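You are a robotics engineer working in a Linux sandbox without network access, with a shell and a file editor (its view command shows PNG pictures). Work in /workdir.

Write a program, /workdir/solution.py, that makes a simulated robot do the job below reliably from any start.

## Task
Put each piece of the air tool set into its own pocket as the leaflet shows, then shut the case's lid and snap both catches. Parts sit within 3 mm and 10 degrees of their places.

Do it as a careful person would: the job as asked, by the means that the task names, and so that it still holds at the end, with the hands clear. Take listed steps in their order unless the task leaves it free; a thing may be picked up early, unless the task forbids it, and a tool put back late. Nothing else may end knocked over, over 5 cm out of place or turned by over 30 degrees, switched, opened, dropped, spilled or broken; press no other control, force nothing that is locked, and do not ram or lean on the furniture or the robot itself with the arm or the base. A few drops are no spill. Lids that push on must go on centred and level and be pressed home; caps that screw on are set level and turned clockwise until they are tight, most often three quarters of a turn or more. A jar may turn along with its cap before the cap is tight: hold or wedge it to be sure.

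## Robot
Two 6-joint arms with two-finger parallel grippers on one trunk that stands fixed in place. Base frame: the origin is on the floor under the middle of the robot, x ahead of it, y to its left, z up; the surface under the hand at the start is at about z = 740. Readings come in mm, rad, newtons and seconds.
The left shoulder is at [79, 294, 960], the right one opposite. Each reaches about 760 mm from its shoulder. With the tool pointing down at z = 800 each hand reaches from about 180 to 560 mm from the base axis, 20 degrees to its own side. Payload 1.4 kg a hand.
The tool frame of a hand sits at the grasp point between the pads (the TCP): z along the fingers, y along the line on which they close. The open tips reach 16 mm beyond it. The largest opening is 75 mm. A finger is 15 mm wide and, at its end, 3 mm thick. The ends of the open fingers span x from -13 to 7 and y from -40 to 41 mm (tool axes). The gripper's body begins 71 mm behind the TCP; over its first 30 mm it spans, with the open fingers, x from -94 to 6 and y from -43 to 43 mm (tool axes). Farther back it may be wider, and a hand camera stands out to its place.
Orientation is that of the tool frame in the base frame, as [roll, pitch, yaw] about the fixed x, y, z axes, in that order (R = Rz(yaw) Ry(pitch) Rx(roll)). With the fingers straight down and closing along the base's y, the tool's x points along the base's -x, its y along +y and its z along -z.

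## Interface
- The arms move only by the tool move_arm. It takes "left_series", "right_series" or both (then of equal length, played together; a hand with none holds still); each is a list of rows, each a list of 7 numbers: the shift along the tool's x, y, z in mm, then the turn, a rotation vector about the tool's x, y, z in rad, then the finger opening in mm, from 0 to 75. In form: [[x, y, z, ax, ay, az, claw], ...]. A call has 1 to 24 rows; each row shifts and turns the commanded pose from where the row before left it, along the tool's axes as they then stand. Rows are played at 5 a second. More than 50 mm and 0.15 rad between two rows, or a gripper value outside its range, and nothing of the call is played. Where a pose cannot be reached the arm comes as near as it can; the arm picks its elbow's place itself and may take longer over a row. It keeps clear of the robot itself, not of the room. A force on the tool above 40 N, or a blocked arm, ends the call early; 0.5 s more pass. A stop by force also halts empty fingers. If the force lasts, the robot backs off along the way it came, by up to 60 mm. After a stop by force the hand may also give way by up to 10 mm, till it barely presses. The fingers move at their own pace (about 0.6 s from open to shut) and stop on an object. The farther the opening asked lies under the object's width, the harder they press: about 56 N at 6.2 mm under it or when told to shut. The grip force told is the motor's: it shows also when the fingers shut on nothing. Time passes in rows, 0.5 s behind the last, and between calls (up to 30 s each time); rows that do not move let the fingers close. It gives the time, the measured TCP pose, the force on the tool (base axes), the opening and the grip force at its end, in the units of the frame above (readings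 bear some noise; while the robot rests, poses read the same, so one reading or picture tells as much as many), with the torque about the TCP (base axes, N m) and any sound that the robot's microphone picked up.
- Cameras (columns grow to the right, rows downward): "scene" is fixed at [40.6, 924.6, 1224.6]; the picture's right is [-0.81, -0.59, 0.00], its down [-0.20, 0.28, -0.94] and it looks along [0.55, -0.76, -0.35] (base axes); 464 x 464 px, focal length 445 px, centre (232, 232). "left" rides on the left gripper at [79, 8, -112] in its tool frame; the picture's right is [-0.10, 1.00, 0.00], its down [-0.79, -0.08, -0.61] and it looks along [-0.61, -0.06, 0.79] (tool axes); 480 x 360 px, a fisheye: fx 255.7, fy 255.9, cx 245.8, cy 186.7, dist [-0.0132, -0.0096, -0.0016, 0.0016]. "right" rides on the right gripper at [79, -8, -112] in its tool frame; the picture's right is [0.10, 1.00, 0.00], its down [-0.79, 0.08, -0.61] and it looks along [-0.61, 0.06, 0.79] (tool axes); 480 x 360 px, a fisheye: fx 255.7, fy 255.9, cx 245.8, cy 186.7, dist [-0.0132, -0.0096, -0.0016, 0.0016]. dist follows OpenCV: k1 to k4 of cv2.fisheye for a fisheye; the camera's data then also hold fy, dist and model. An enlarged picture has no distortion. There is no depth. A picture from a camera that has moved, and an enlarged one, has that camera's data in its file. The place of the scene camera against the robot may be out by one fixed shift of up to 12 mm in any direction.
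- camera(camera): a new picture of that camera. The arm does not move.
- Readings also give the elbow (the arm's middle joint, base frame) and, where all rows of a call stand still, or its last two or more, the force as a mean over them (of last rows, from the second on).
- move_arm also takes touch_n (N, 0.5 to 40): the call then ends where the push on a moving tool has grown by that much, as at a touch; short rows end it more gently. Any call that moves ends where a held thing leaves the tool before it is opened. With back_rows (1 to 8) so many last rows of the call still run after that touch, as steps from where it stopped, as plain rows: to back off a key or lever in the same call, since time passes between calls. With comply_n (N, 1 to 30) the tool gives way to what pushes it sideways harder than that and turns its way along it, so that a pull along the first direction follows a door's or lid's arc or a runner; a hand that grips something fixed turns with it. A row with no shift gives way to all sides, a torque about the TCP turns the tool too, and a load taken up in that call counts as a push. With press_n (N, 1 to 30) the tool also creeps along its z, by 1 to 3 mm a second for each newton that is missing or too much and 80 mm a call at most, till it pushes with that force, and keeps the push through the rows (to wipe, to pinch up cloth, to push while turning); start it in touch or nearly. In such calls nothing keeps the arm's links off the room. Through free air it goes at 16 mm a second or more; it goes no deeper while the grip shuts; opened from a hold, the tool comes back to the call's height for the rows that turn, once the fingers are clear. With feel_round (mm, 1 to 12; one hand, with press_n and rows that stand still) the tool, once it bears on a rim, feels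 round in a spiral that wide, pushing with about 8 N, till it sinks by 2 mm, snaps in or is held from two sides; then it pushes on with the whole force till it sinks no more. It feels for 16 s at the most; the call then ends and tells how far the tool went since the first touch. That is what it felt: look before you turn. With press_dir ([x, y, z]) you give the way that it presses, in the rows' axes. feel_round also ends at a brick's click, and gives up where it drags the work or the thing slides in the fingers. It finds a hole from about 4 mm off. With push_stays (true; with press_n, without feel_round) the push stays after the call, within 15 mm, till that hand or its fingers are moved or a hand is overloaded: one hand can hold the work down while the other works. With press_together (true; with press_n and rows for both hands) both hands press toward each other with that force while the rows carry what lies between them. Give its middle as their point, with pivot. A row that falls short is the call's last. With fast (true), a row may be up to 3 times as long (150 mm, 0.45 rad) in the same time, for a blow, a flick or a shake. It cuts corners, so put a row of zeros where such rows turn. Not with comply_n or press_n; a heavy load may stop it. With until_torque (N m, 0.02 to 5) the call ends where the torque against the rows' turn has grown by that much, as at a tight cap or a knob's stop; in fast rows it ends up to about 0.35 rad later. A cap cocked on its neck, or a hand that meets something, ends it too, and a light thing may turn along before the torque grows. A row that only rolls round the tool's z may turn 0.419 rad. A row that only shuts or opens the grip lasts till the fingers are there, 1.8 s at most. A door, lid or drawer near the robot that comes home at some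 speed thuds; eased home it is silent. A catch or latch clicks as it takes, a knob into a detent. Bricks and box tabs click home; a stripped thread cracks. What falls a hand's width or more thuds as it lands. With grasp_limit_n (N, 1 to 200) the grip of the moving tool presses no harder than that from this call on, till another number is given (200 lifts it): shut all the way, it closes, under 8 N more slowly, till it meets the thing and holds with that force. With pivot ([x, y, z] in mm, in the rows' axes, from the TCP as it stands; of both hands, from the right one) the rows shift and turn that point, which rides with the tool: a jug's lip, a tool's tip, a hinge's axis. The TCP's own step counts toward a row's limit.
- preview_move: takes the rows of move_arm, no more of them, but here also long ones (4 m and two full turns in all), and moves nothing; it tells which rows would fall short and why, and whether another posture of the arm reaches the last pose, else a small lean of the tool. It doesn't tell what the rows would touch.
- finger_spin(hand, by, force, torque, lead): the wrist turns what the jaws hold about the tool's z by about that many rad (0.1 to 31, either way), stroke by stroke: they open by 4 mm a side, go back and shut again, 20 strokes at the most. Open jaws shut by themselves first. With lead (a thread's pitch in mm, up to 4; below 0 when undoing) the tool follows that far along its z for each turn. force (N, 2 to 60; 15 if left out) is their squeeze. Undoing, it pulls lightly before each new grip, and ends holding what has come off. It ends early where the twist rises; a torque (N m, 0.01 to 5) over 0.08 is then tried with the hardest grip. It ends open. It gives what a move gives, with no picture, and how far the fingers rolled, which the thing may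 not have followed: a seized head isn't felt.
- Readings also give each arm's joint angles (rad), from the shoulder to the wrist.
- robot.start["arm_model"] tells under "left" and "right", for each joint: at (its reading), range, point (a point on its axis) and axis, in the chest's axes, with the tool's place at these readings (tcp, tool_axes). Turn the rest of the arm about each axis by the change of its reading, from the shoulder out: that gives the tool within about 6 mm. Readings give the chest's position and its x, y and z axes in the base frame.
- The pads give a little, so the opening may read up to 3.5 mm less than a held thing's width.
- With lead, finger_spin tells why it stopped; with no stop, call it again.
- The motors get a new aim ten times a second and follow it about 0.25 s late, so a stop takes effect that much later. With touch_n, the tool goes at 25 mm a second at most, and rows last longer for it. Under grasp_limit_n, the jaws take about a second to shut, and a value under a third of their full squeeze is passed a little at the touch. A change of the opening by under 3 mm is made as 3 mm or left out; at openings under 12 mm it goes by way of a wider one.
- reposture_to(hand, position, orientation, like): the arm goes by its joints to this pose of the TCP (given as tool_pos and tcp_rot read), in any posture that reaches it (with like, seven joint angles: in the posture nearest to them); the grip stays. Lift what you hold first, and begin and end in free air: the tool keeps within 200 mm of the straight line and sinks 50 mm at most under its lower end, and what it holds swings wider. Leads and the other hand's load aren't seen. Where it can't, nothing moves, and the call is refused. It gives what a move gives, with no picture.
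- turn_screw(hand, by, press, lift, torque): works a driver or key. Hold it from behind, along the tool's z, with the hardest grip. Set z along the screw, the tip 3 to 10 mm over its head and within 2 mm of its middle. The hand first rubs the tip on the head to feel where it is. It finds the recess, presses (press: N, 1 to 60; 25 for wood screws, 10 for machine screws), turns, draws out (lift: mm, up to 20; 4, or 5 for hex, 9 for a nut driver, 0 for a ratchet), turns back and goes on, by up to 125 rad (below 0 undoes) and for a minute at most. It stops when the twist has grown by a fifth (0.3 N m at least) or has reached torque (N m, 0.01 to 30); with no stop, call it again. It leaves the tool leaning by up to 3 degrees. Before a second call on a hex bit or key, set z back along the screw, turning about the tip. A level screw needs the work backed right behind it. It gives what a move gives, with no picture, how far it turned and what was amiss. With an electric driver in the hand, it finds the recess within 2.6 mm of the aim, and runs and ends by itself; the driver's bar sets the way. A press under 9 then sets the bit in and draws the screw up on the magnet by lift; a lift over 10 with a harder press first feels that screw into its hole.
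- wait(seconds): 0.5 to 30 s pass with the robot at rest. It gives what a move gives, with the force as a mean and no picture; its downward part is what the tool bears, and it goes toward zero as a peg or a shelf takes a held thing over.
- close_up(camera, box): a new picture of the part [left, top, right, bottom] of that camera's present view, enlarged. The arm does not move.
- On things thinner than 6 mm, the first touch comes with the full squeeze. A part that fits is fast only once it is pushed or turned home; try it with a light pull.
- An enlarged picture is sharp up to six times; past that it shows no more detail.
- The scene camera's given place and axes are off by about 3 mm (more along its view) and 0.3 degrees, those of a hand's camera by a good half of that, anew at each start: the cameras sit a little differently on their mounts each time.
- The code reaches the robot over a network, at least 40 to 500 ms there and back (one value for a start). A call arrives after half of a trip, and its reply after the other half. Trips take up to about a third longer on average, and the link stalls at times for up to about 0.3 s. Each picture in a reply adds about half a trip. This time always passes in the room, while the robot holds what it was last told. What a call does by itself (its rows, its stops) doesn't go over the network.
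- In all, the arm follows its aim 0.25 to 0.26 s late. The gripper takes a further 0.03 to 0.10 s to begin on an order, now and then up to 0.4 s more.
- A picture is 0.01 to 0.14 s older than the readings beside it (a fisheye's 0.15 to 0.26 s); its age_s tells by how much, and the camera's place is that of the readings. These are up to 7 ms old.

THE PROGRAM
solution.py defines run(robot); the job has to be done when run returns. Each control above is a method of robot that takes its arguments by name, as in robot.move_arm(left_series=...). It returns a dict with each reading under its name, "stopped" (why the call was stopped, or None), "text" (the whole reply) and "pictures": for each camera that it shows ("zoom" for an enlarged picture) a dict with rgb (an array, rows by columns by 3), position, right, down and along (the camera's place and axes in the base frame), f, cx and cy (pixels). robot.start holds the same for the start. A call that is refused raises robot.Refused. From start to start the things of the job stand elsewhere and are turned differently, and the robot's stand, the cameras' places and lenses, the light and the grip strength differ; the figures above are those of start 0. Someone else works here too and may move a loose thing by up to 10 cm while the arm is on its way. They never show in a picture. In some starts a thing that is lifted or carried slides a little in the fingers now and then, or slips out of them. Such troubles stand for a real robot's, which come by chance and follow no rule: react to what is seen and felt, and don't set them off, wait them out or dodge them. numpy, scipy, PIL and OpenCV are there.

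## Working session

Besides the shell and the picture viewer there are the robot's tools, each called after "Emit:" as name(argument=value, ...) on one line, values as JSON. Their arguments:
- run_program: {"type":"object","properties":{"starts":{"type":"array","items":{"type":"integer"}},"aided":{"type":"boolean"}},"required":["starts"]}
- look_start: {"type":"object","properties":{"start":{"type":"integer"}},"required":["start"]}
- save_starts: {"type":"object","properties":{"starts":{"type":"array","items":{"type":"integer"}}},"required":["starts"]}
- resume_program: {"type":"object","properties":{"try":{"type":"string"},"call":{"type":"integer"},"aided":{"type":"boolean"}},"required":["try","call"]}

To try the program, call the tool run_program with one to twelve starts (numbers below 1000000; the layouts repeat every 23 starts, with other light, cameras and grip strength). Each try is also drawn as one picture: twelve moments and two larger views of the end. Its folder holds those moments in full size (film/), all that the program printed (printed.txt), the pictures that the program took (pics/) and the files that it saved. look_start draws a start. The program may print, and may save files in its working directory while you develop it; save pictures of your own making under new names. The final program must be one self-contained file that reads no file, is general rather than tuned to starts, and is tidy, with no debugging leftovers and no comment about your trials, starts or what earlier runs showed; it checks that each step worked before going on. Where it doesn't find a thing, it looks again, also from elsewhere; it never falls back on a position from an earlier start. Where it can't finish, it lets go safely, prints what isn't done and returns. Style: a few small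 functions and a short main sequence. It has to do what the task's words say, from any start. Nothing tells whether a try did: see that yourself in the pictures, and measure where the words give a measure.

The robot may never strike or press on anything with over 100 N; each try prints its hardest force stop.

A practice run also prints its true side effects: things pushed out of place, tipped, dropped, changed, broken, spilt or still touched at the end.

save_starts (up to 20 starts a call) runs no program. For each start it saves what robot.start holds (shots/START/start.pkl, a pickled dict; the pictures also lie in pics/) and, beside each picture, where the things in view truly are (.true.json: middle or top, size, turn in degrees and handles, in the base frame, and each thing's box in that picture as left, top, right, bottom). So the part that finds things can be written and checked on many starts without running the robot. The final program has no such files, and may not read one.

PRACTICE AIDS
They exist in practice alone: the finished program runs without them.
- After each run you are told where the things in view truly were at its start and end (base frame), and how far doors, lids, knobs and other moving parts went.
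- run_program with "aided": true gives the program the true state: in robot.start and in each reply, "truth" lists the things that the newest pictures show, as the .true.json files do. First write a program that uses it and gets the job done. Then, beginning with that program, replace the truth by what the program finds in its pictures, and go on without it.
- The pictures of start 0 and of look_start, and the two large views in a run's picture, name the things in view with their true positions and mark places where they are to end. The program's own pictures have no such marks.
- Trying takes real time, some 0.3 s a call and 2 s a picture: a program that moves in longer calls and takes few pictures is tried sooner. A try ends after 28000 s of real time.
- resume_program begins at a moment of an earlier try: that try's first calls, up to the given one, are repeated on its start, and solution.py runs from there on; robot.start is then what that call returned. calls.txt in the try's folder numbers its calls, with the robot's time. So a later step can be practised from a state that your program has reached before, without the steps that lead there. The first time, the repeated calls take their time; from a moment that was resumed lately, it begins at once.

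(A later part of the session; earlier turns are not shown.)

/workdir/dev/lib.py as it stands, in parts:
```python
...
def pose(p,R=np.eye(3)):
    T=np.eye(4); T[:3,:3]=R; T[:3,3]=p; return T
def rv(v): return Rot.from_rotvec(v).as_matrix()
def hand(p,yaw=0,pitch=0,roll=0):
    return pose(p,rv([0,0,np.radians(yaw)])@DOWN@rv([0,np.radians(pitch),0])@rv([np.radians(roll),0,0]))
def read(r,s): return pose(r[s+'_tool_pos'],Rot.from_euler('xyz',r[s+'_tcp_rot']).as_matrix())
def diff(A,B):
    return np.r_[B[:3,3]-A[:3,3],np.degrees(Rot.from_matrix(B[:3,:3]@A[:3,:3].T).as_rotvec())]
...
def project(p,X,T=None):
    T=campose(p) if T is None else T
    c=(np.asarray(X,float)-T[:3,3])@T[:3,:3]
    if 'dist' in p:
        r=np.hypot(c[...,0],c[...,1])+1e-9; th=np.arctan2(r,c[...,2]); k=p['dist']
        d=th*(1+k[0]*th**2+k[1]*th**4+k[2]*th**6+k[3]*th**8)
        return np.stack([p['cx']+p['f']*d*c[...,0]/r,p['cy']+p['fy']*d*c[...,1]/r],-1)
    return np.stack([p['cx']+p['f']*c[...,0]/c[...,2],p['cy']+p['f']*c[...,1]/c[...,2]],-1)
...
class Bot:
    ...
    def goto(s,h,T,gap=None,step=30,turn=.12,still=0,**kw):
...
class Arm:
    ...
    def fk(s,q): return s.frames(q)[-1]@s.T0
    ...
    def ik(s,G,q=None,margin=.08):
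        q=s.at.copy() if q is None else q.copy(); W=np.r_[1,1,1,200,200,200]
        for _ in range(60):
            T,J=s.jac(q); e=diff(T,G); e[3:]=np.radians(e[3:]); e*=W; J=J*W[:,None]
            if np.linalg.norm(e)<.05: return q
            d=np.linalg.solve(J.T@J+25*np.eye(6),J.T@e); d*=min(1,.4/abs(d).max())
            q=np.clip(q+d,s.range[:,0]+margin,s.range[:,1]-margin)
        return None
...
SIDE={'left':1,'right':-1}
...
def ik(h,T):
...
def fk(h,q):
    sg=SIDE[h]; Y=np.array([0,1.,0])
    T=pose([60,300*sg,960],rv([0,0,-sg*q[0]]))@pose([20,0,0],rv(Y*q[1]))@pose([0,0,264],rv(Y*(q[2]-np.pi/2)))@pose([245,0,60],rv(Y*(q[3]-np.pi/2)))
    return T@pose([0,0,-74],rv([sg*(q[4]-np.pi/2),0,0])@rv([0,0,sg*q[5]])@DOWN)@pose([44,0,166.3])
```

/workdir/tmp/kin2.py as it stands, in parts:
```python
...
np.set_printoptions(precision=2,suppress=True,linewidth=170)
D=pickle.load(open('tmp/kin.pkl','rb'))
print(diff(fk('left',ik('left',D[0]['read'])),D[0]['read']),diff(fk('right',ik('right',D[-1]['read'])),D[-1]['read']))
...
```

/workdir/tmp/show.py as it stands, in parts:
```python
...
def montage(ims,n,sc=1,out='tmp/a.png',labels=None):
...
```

View /workdir/tmp/a.png

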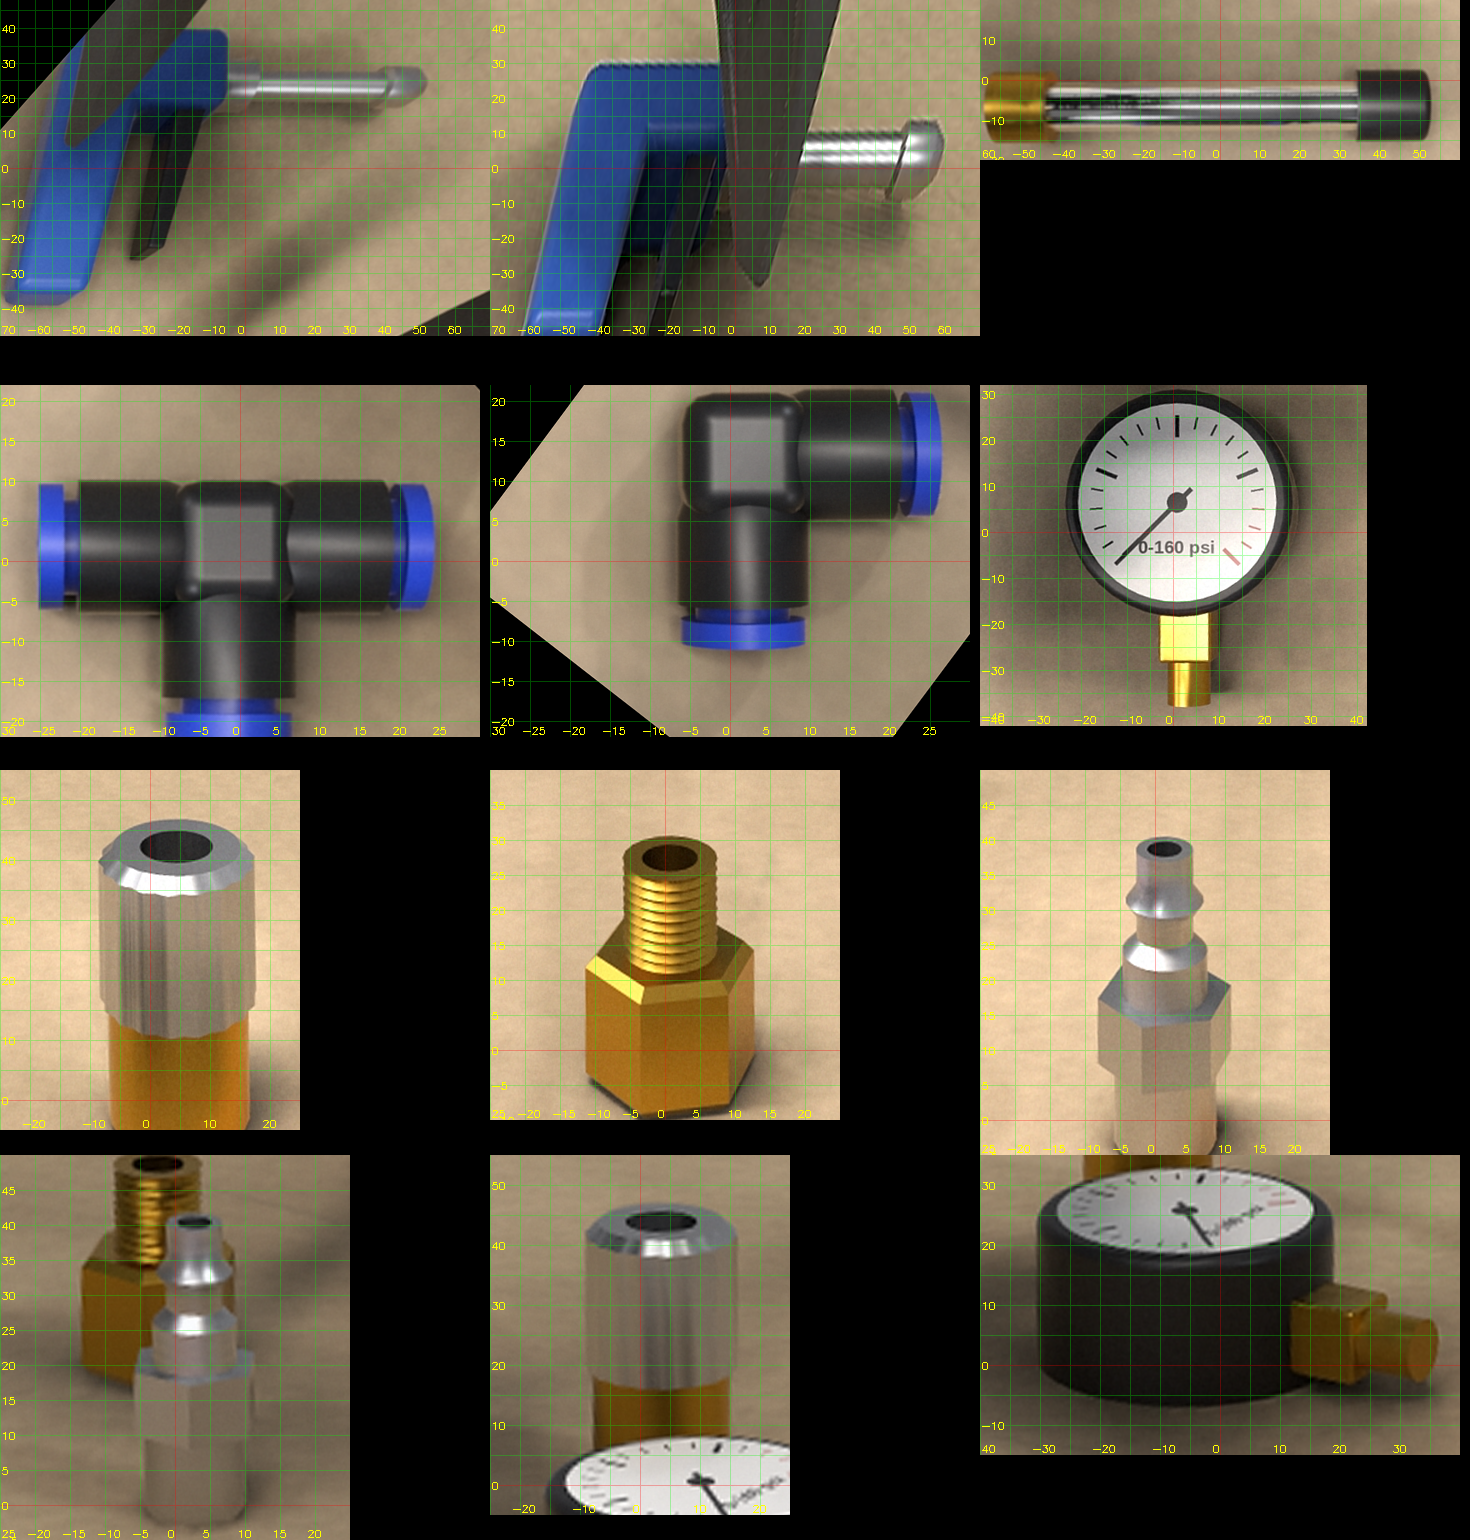

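```bash
cd /workdir; cat > tmp/kin3.py <<'E'
import sys; sys.path.insert(0,'dev')
from casefit import *
np.set_printoptions(precision=2,suppress=True,linewidth=190)
D=pickle.load(open('tmp/kin.pkl','rb'))
G={}
for e in D:
    if e['fr']>.6:
        h=e['h']; e['qr']=ik(h,e['read']); e['lag']=ik(h,e['cmd'])-e['qr']; G.setdefault((e['run'],h),[]).append(e)
def torques(h,q):
    sg=SIDE[h]; Y=np.array([0,1.,0])
    F1=pose([60,300*sg,960],rv([0,0,-sg*q[0]])); F2=F1@pose([20,0,0],rv(Y*q[1])); F4=F2@pose([0,0,264],rv(Y*(q[2]-np.pi/2))); F5=F4@pose([245,0,60],rv(Y*(q[3]-np.pi/2)))
    F6=F5@pose([0,0,-74],rv([sg*(q[4]-np.pi/2),0,0])); T=fk(h,q)
    ms=[(1.5,F2@[0,0,130,1],1),(1.0,F4@[120,0,50,1],2),(.45,F5@[55,0,-60,1],3),(.4,F6@[0,0,-5,1],4),(.65,T@[-40,0,-90,1],5)]
    ax=[(F1,[0,0,-sg]),(F2,Y),(F4,Y),(F5,Y),(F6,[sg,0,0]),(F6,[0,0,sg])]
    return np.array([sum(np.cross(c[:3]-F[:3,3],[0,0,-9.8*m])@(F[:3,:3]@a) for m,c,k in ms if k>=j)/1000 for j,(F,a) in enumerate(ax)])
for E in G.values():
    for e in E: e['tau']=torques(e['h'],e['qr'])
print(np.percentile([e['tau'] for E in G.values() for e in E],[0,25,50,75,100],axis=0))
keys=list(G)
def model(use):
    def res(x,raw=False):
        g=x[:24]*np.repeat(use,6); out=[]; pri=[]
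        for k,key in enumerate(keys):
            y=x[24+k*12:36+k*12]; cs=x[72+(k//2)*4:76+(k//2)*4]; h=key[1]
            for e in G[key]:
                q=e['qr']+np.radians(y[:6]+g[:6]*e['tau']+g[6:12]*np.tanh(e['lag']/.002)+g[12:18]*np.tanh(e['tau']/.05)+g[18:24]*np.degrees(e['lag']))
                C=pose(cs[:3],rv([0,0,cs[3]/57.3]))@fk(h,q)@e['mount']@pose(y[6:9],rv(np.radians(y[9:12])))
                Mi=np.linalg.inv(e['mount']); out.append(diff(C@Mi,e['cam']@Mi))
            pri+=[y/np.r_[[3]*6,2,2,3,.2,.2,.2],cs/[.5,.5,1,.3]]
        return np.array(out) if raw else np.r_[np.ravel(np.array(out)*[2,2,2,8,8,8]),np.concatenate(pri),x[:24]*.5]
    s=least_squares(res,np.zeros(80),max_nfev=8); print(use,res(s.x,True).std(0)); print((s.x[:24]*np.repeat(use,6)).reshape(4,6).round(3)); return s.x,res(s.x,True)
for use in([1,1,0,0],[1,1,1,0],[1,0,1,1]): x,R=model(use)
print(x[24:72].reshape(4,12),x[72:])
E=[e for k in keys for e in G[k]]
for e,r in list(zip(E,R))[:26]: print(np.degrees(ik(e['h'],pose(r[:3])@pose(e['read'][:3,3],rv(np.radians(r[3:]))@e['read'][:3,:3]))-e['qr']),np.degrees(e['lag']),e['tau'][3:])
E
time python3 tmp/kin3.py
```

```text
[[ 0.    6.3   4.57 -0.09 -0.17 -0.  ]
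 [ 0.    8.58  5.04  0.16 -0.07 -0.  ]
 [ 0.    9.37  5.19  0.34 -0.   -0.  ]
 [ 0.   10.22  5.34  0.52  0.08  0.  ]
 [ 0.   11.77  5.65  0.8   0.18  0.  ]]
[1, 1, 0, 0] [0.53 0.61 0.48 0.16 0.12 0.1 ]
[[ 0.    0.05  0.12  0.6   0.41 -0.5 ]
 [-0.17 -0.05 -0.01 -0.03 -0.06 -0.03]
 [ 0.    0.    0.   -0.    0.    0.  ]
 [-0.   -0.    0.   -0.   -0.   -0.  ]]
[1, 1, 1, 0] [0.51 0.61 0.47 0.15 0.12 0.1 ]
[[ 0.    0.05  0.13  0.54 -0.65 -0.01]
 [-0.17 -0.05 -0.01 -0.02 -0.05 -0.03]
 [-0.   -0.16 -0.26  0.12  0.13 -0.18]
 [-0.   -0.   -0.   -0.    0.   -0.  ]]
[1, 0, 1, 1] [0.5  0.66 0.46 0.16 0.13 0.1 ]
[[ 0.    0.05  0.11  0.56 -0.49  0.  ]
 [ 0.   -0.    0.    0.   -0.    0.  ]
 [ 0.   -0.17 -0.18  0.13  0.11  0.01]
 [-0.65 -0.09 -0.06 -0.03 -0.11 -0.1 ]]
[[-2.23  0.49 -0.3   2.49 -1.72  2.36  0.01 -0.22  3.34 -0.29 -0.07 -0.07]
 [ 0.77 -0.05 -0.48 -0.07 -0.21  0.36  0.09  0.07 -3.07 -0.34 -0.07 -0.06]
 [-0.59 -0.4   0.25  0.47 -0.8  -1.15 -0.45  0.11  1.11  0.07  0.1   0.09]
 [ 0.73 -0.41  0.12  0.13  1.87  2.86  0.84 -0.14 -3.28 -0.2  -0.1  -0.09]] [ 1.75  1.09 -0.17 -0.89  1.3   0.42 -0.16 -0.17]
[ 0.11  0.03 -0.07 -0.03  0.05  0.1 ] [-0.04 -0.88  0.53  0.05  0.14  0.28] [ 0.19 -0.03  0.  ]
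[-0.02 -0.14  0.22  0.04  0.05 -0.03] [ 0.2   0.69 -0.65 -0.17  0.41  0.53] [ 0.45 -0.05 -0.  ]
[ 0.09  0.26 -0.34 -0.17  0.09  0.24] [ 0.03 -0.17 -0.18 -0.36 -0.35 -0.1 ] [ 0.14  0.09 -0.  ]
[ 0.09  0.21 -0.43  0.16 -0.1   0.05] [-0.19 -0.79  0.43 -0.47  0.37  0.43] [ 0.42  0.06 -0.  ]
[ 0.07 -0.3   0.46 -0.17 -0.02 -0.08] [-0.15  0.44 -0.42  0.28  0.11  0.22] [ 0.32 -0.1   0.  ]
[ 0.02 -0.19  0.33 -0.1   0.15 -0.11] [ 0.43 -1.11  0.57 -0.43 -0.49  0.59] [ 0.38 -0.08 -0.  ]
[ 0.06  0.31 -0.29  0.11 -0.04 -0.05] [-0.22 -0.16 -0.59  0.32 -0.69 -0.18] [ 0.46  0.08 -0.  ]
[-0.12 -0.32  0.54 -0.15 -0.25 -0.07] [-0.12  0.69 -0.09 -0.11 -0.01  0.01] [ 0.65 -0.15 -0.  ]
[ 0.03 -0.15  0.16 -0.13  0.13  0.07] [-0.15 -0.32 -0.06 -0.05 -0.41  0.43] [ 0.11 -0.16  0.  ]
[ 0.08  0.26 -0.47  0.35  0.12  0.12] [-0.17  0.46 -0.1   0.27 -0.79 -0.22] [-0.04  0.05 -0.  ]
[-0.2  -0.26  0.54 -0.12 -0.05 -0.17] [ 0.11 -1.08  0.37 -0.32  0.06  0.06] [ 0.49 -0.05  0.  ]
[ 0.03 -0.03  0.29 -0.34 -0.17 -0.1 ] [-0.09 -0.94  0.71  0.05 -0.4   0.73] [ 0.66 -0.02  0.  ]
[-0.12 -0.04  0.16 -0.39 -0.28 -0.21] [ 0.15  0.59  0.04 -0.68  0.23  0.48] [ 0.72 -0.11 -0.  ]
[-0.04 -0.2   0.29 -0.18  0.24  0.22] [-0.17  0.7  -0.49  0.22 -0.5  -0.17] [ 0.39  0.09 -0.  ]
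[-0.03 -0.06  0.11 -0.24  0.19  0.16] [-0.38 -1.04  0.37  0.08  0.02  0.55] [ 0.1 -0.  -0. ]
[-0.12  0.07 -0.01 -0.08 -0.25 -0.12] [ 0.09 -0.78  0.16 -0.15  0.28  0.6 ] [ 0.79 -0.03  0.  ]
[-0.06  0.39 -0.79  0.67  0.11 -0.01] [-0.31 -1.17  0.66 -0.29 -0.69  0.39] [ 0.11  0.18 -0.  ]
[-0.05 -0.07  0.05  0.11 -0.04  0.09] [ 0.08  0.45  0.02 -0.14 -0.14 -0.18] [ 0.25 -0.04  0.  ]
[ 0.08  0.    0.11 -0.33 -0.17 -0.11] [ 0.03 -0.91  0.63 -0.45  0.24  0.15] [ 0.44 -0.09  0.  ]
[ 0.01  0.13 -0.38  0.12  0.11  0.11] [-0.28  0.3   0.25 -0.15 -0.37 -0.06] [ 0.2   0.01 -0.  ]
[ 0.   -0.26  0.41 -0.38 -0.   -0.04] [ 0.34 -0.97  0.35  0.19  0.25  0.65] [ 0.23 -0.13  0.  ]
[-0.01 -0.04  0.29 -0.23 -0.08 -0.22] [ 0.03 -0.98  0.66 -0.38 -0.44  0.34] [ 0.47 -0.06  0.  ]
[ 0.14  0.07 -0.23  0.22  0.16  0.04] [ 0.02  0.39  0.06  0.09 -0.39  0.31] [ 0.14  0.03 -0.  ]
[ 0.03 -0.04 -0.16  0.3   0.02  0.07] [ 0.2   0.38  0.07 -0.08  0.18  0.4 ] [ 0.28 -0.07  0.  ]
[-0.1   0.04 -0.22  0.13 -0.09  0.13] [ 0.11  0.59 -0.33  0.3   0.58  0.14] [ 0.04 -0.03  0.  ]
[-0.27  0.12 -0.16  0.47 -0.06 -0.17] [ 0.1  -0.52  0.11 -0.13  0.16 -0.51] [ 0.2  -0.17  0.  ]
real	0m51.367s
user	0m53.368s
sys	0m0.124s
```

```bash
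cd /workdir; cat > tmp/t.py <<'E'
import sys; sys.path.insert(0,'dev'); sys.path.insert(0,'tmp')
from calib import *; from show import montage
d=pickle.load(open('runs/007_start0/cal.pkl','rb')); L=d['log']
ims=[]
for i in(24,28,30,111,115,117):
    e=L[i]; h=e['h']; x=d['X'][h]; M=np.linalg.inv(e['tool'])@e['C']; g=e['r'][h+'_finger_gap']; print(g)
    S=3; im=cv2.resize(e['p']['rgb'],None,fx=S,fy=S,interpolation=cv2.INTER_CUBIC)
    im=(255*(im/255.)**.6).astype(np.uint8)
    for s in(-1,1):
        pts=[[5.3,s*g/2,-12],[4.7,s*g/2,16],[-6.5,s*g/2,16],[-6.5,s*(g/2+2),16],[4.7,s*(g/2+2),16],[5.3,s*(g/2+7),-12]]
        uv=project(e['p'],pts,M)*S
        cv2.polylines(im,[(uv*16).astype(np.int32)],False,(255,0,0),1,cv2.LINE_AA,4)
    ims.append(im[330:640,200:1300])
montage(ims,1,.75)
E
python3 tmp/t.py
```

```text
0.0
40.0
74.9
0.0
40.0
74.9
(1395, 825, 3)
```

View /workdir/tmp/a.png

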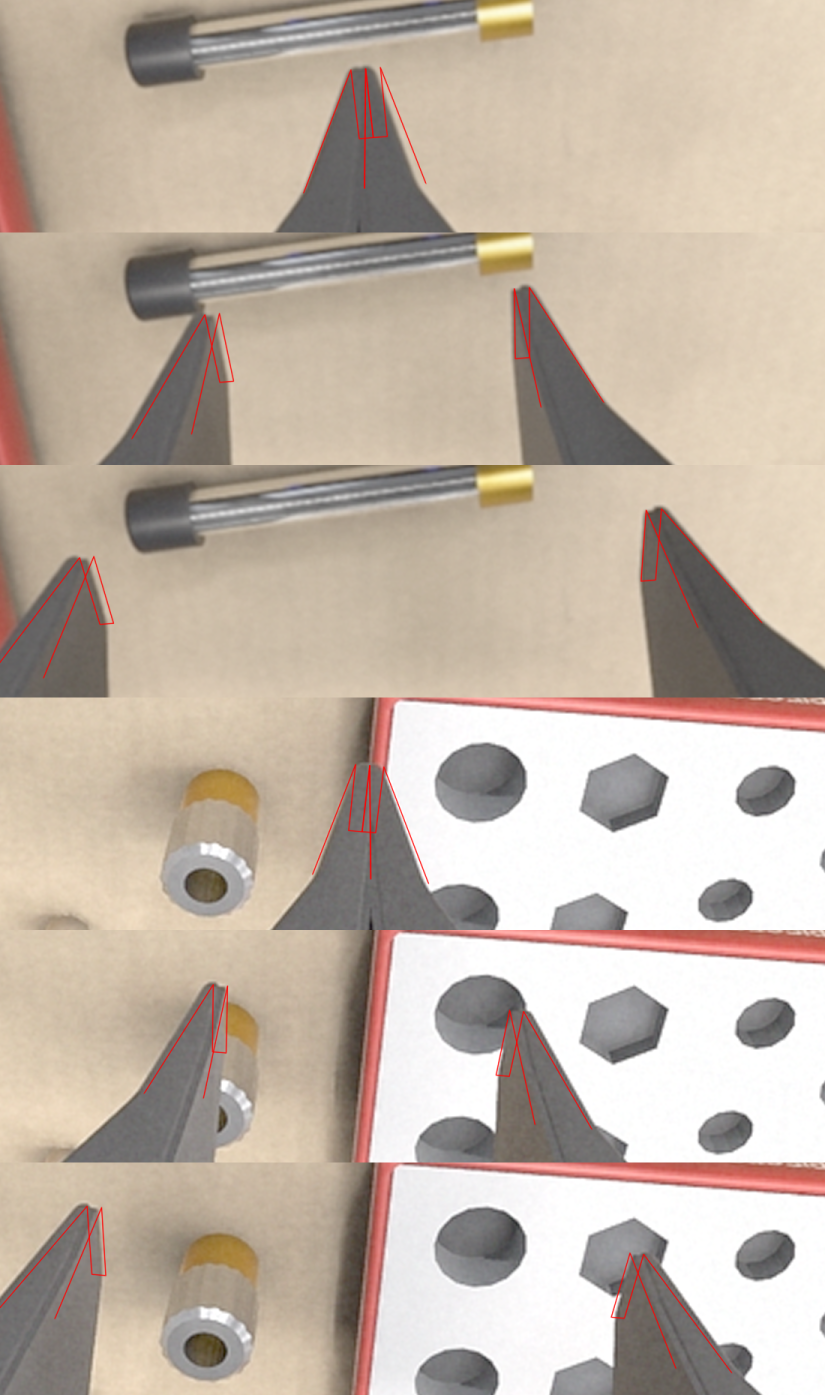

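```bash
cd /workdir; cat > solution.py <<'E'
import sys,time
sys.path.insert(0,'/workdir/dev')
from lib import *
def run(robot):
    b=Bot(robot); h='right'; out=[]
    T=hand([480,-330,850],20,-15); b.goto(h,T,still=2); q0=ik(h,T)
    for j in range(6):
        q=q0.copy(); st=[.1,.2,.2,.2,.2,.2][j]
        for d in [1]*9+[-1]*18+[1]*14:
            q[j]+=np.radians(d*st); r=b.goto(h,fk(h,q)); out.append(('ramp',j,q.copy(),ik(h,read(r,h)),r[h+'_force']))
        b.goto(h,T)
    for k in range(3):
      for step in(30,5,2):
        for dz in(20,-20):
            T=pose([0,0,dz])@T; r=b.goto(h,T,step=step); out.append(('z',step,ik(h,T),ik(h,read(r,h)),dz))
        r=robot.wait(seconds=2); out.append(('z',0,ik(h,T),ik(h,read(r,h)),0))
    pickle.dump(out,open('out.pkl','wb'))
E
```

```text
(no output)
```

Emit:
run_program(starts=[3])

```text
start 3: the program ran to its end; ended at 255 s after 280 calls; force stops 0; side effects: none; picture: runs/008_start3/film.png
truly, at the start (base frame, mm): blow gun middle [587.0, 433.0, 751.0], turned 73.0 degrees; dial gauge middle [532.0, -502.0, 752.0], turned 69.0 degrees; thread tape roll middle [599.0, -269.0, 749.0], turned -98.0 degrees; tire chuck middle [404.0, 255.0, 749.0], turned -105.0 degrees; quick coupler middle [561.0, -339.0, 762.0], turned 75.0 degrees; hex reducer middle [295.0, -235.0, 755.0], turned 32.0 degrees; quick coupler middle [598.0, -196.0, 762.0], turned -28.0 degrees; hex reducer middle [515.0, -302.0, 755.0], turned 20.0 degrees; steel nipple middle [614.0, -84.0, 760.0], turned 102.0 degrees; steel nipple middle [307.0, -481.0, 760.0], turned -85.0 degrees; steel nipple middle [433.0, -281.0, 760.0], turned -90.0 degrees; tee connector middle [464.0, 368.0, 748.0], turned -61.0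 degrees; elbow connector middle [343.0, 274.0, 748.0], turned -101.0 degrees; straight connector middle [314.0, 140.0, 748.0], turned -168.0 degrees; left case catch middle [346.0, 85.0, 757.0], turned to 60.0 degrees (shut 0.0, open 60.0); air tool case middle [452.0, 0.0, 752.0], turned -90.0 degrees
truly, at the end (base frame, mm): blow gun middle [587.0, 433.0, 751.0], turned 73.0 degrees; dial gauge middle [532.0, -502.0, 752.0], turned 69.0 degrees; thread tape roll middle [599.0, -269.0, 749.0], turned -98.0 degrees; tire chuck middle [404.0, 255.0, 749.0], turned -105.0 degrees; quick coupler middle [561.0, -339.0, 762.0], turned 75.0 degrees; hex reducer middle [295.0, -235.0, 755.0], turned 32.0 degrees; quick coupler middle [598.0, -196.0, 762.0], turned -28.0 degrees; hex reducer middle [515.0, -302.0, 755.0], turned 20.0 degrees; steel nipple middle [614.0, -84.0, 760.0], turned 102.0 degrees; steel nipple middle [307.0, -481.0, 760.0], turned -85.0 degrees; steel nipple middle [433.0, -281.0, 760.0], turned -90.0 degrees; tee connector middle [464.0, 368.0, 748.0], turned -61.0 degrees; elbow connector middle [343.0, 274.0, 748.0], turned -101.0 degrees; straight connector middle [314.0, 140.0, 748.0], turned -168.0 degrees; left case catch middle [346.0, 85.0, 757.0], turned to 60.0 degrees (shut 0.0, open 60.0); right case catch middle [346.0, -85.0, 757.0], turned to 60.0 degrees (shut 0.0, open 60.0)
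truly, parts that move: left case catch turns from 0 (shut) to 60 (open) degrees: 60 at the start, 60 to 60 on the way, 60 at the end; right case catch turns from 0 (shut) to 60 (open) degrees: 60 at the start, 60 to 60 on the way, 60 at the end
```

```bash
cd /workdir; cat > tmp/t.py <<'E'
import pickle,numpy as np,cv2
np.set_printoptions(precision=2,suppress=True,linewidth=190)
o=pickle.load(open('runs/008_start3/out.pkl','rb'))
im=np.full((600,1200,3),255,np.uint8)
for j in range(6):
    E=[e for e in o if e[0]=='ramp' and e[1]==j]; c=np.degrees([e[2][j] for e in E]); r=np.degrees([e[3][j] for e in E]); m=c.mean(); s=140/np.ptp(c)*2*.8
    cx,cy=200+400*(j%3),150+300*(j//3); P=np.c_[cx+(c-m)*s,cy-(r-m)*s].astype(np.int32)
    cv2.line(im,(cx-140,cy+140),(cx+140,cy-140),(200,200,200)); cv2.polylines(im,[P],False,(255,0,0)); 
    for p in P: cv2.circle(im,tuple(map(int,p)),2,(0,0,255),-1)
    cv2.putText(im,f'j{j}',(cx-140,cy-120),0,.6,(0,0,0))
    print(j,(c-r)[[5,6,7,8,22,23,24,25,26,37,38,39,40]])
cv2.imwrite('tmp/a.png',im)
for e in o:
    if e[0]=='z': print(e[1],e[4],np.degrees(e[2]-e[3]))
E
python3 tmp/t.py
```

```text
0 [ 0.07  0.07  0.08  0.08 -0.46 -0.4  -0.35 -0.26 -0.37  0.23  0.18  0.21  0.09]
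1 [ 0.56  0.89  0.62  0.8  -1.02 -1.04 -1.35 -0.88 -0.92  0.68  0.49  0.6   0.84]
2 [ 0.31  0.46  0.36  0.15 -0.36 -0.26 -0.24 -0.34 -0.12  0.14  0.41  0.49  0.49]
3 [ 0.23  0.42  0.11  0.31 -0.1  -0.28 -0.23 -0.58 -0.6  -0.07  0.14  0.39 -0.1 ]
4 [ 0.76  0.29  0.38  0.54 -0.52 -0.74 -0.24 -0.26 -0.46  0.72  0.23  0.48  0.69]
5 [ 0.16  0.42  0.37  0.41 -0.41 -0.48 -0.33 -0.51 -0.37  0.44  0.58  0.59  0.02]
30 20 [-0.17 -1.15 -0.32 -0.05  0.2  -0.31]
30 -20 [-0.1   0.13  1.   -0.55  0.16 -0.24]
0 0 [-0.12  0.17  0.91 -0.5   0.15 -0.26]
5 20 [ 0.01 -1.12 -0.16  0.    0.22 -0.17]
5 -20 [-0.14  0.08  0.56 -0.26  0.17 -0.15]
0 0 [-0.1   0.12  0.5  -0.24  0.18 -0.11]
2 20 [-0.09 -0.85 -0.83  0.48  0.19 -0.16]
2 -20 [-0.04  0.37  0.4  -0.29  0.23 -0.06]
0 0 [-0.08  0.4   0.36 -0.27  0.22 -0.1 ]
30 20 [-0.05 -0.97 -0.44  0.21  0.2  -0.12]
30 -20 [-0.05  0.41  0.53 -0.15  0.23 -0.11]
0 0 [-0.07  0.35  0.6  -0.26  0.17 -0.17]
5 20 [-0.1  -0.85 -0.6   0.35  0.11 -0.18]
5 -20 [-0.01  0.4   0.52 -0.33  0.12 -0.16]
0 0 [-0.01  0.4   0.46 -0.28  0.12 -0.16]
2 20 [-0.13 -0.97 -0.34  0.26  0.13 -0.21]
2 -20 [-0.15  0.38  0.52 -0.31  0.12 -0.18]
0 0 [-0.15  0.41  0.42 -0.25  0.12 -0.18]
30 20 [-0.03 -0.85 -0.76  0.33  0.08 -0.2 ]
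30 -20 [-0.16  0.44  0.41 -0.    0.12 -0.16]
0 0 [-0.16  0.45  0.36  0.03  0.12 -0.16]
5 20 [-0.08 -0.94 -0.41  0.3   0.13 -0.17]
5 -20 [-0.06  0.41  0.52 -0.14  0.23 -0.12]
0 0 [-0.08  0.34  0.63 -0.27  0.17 -0.18]
2 20 [-0.16 -0.81 -0.73  0.5   0.12 -0.24]
2 -20 [-0.04  0.35  0.45 -0.32  0.22 -0.12]
0 0 [-0.04  0.36  0.39 -0.27  0.22 -0.12]
```

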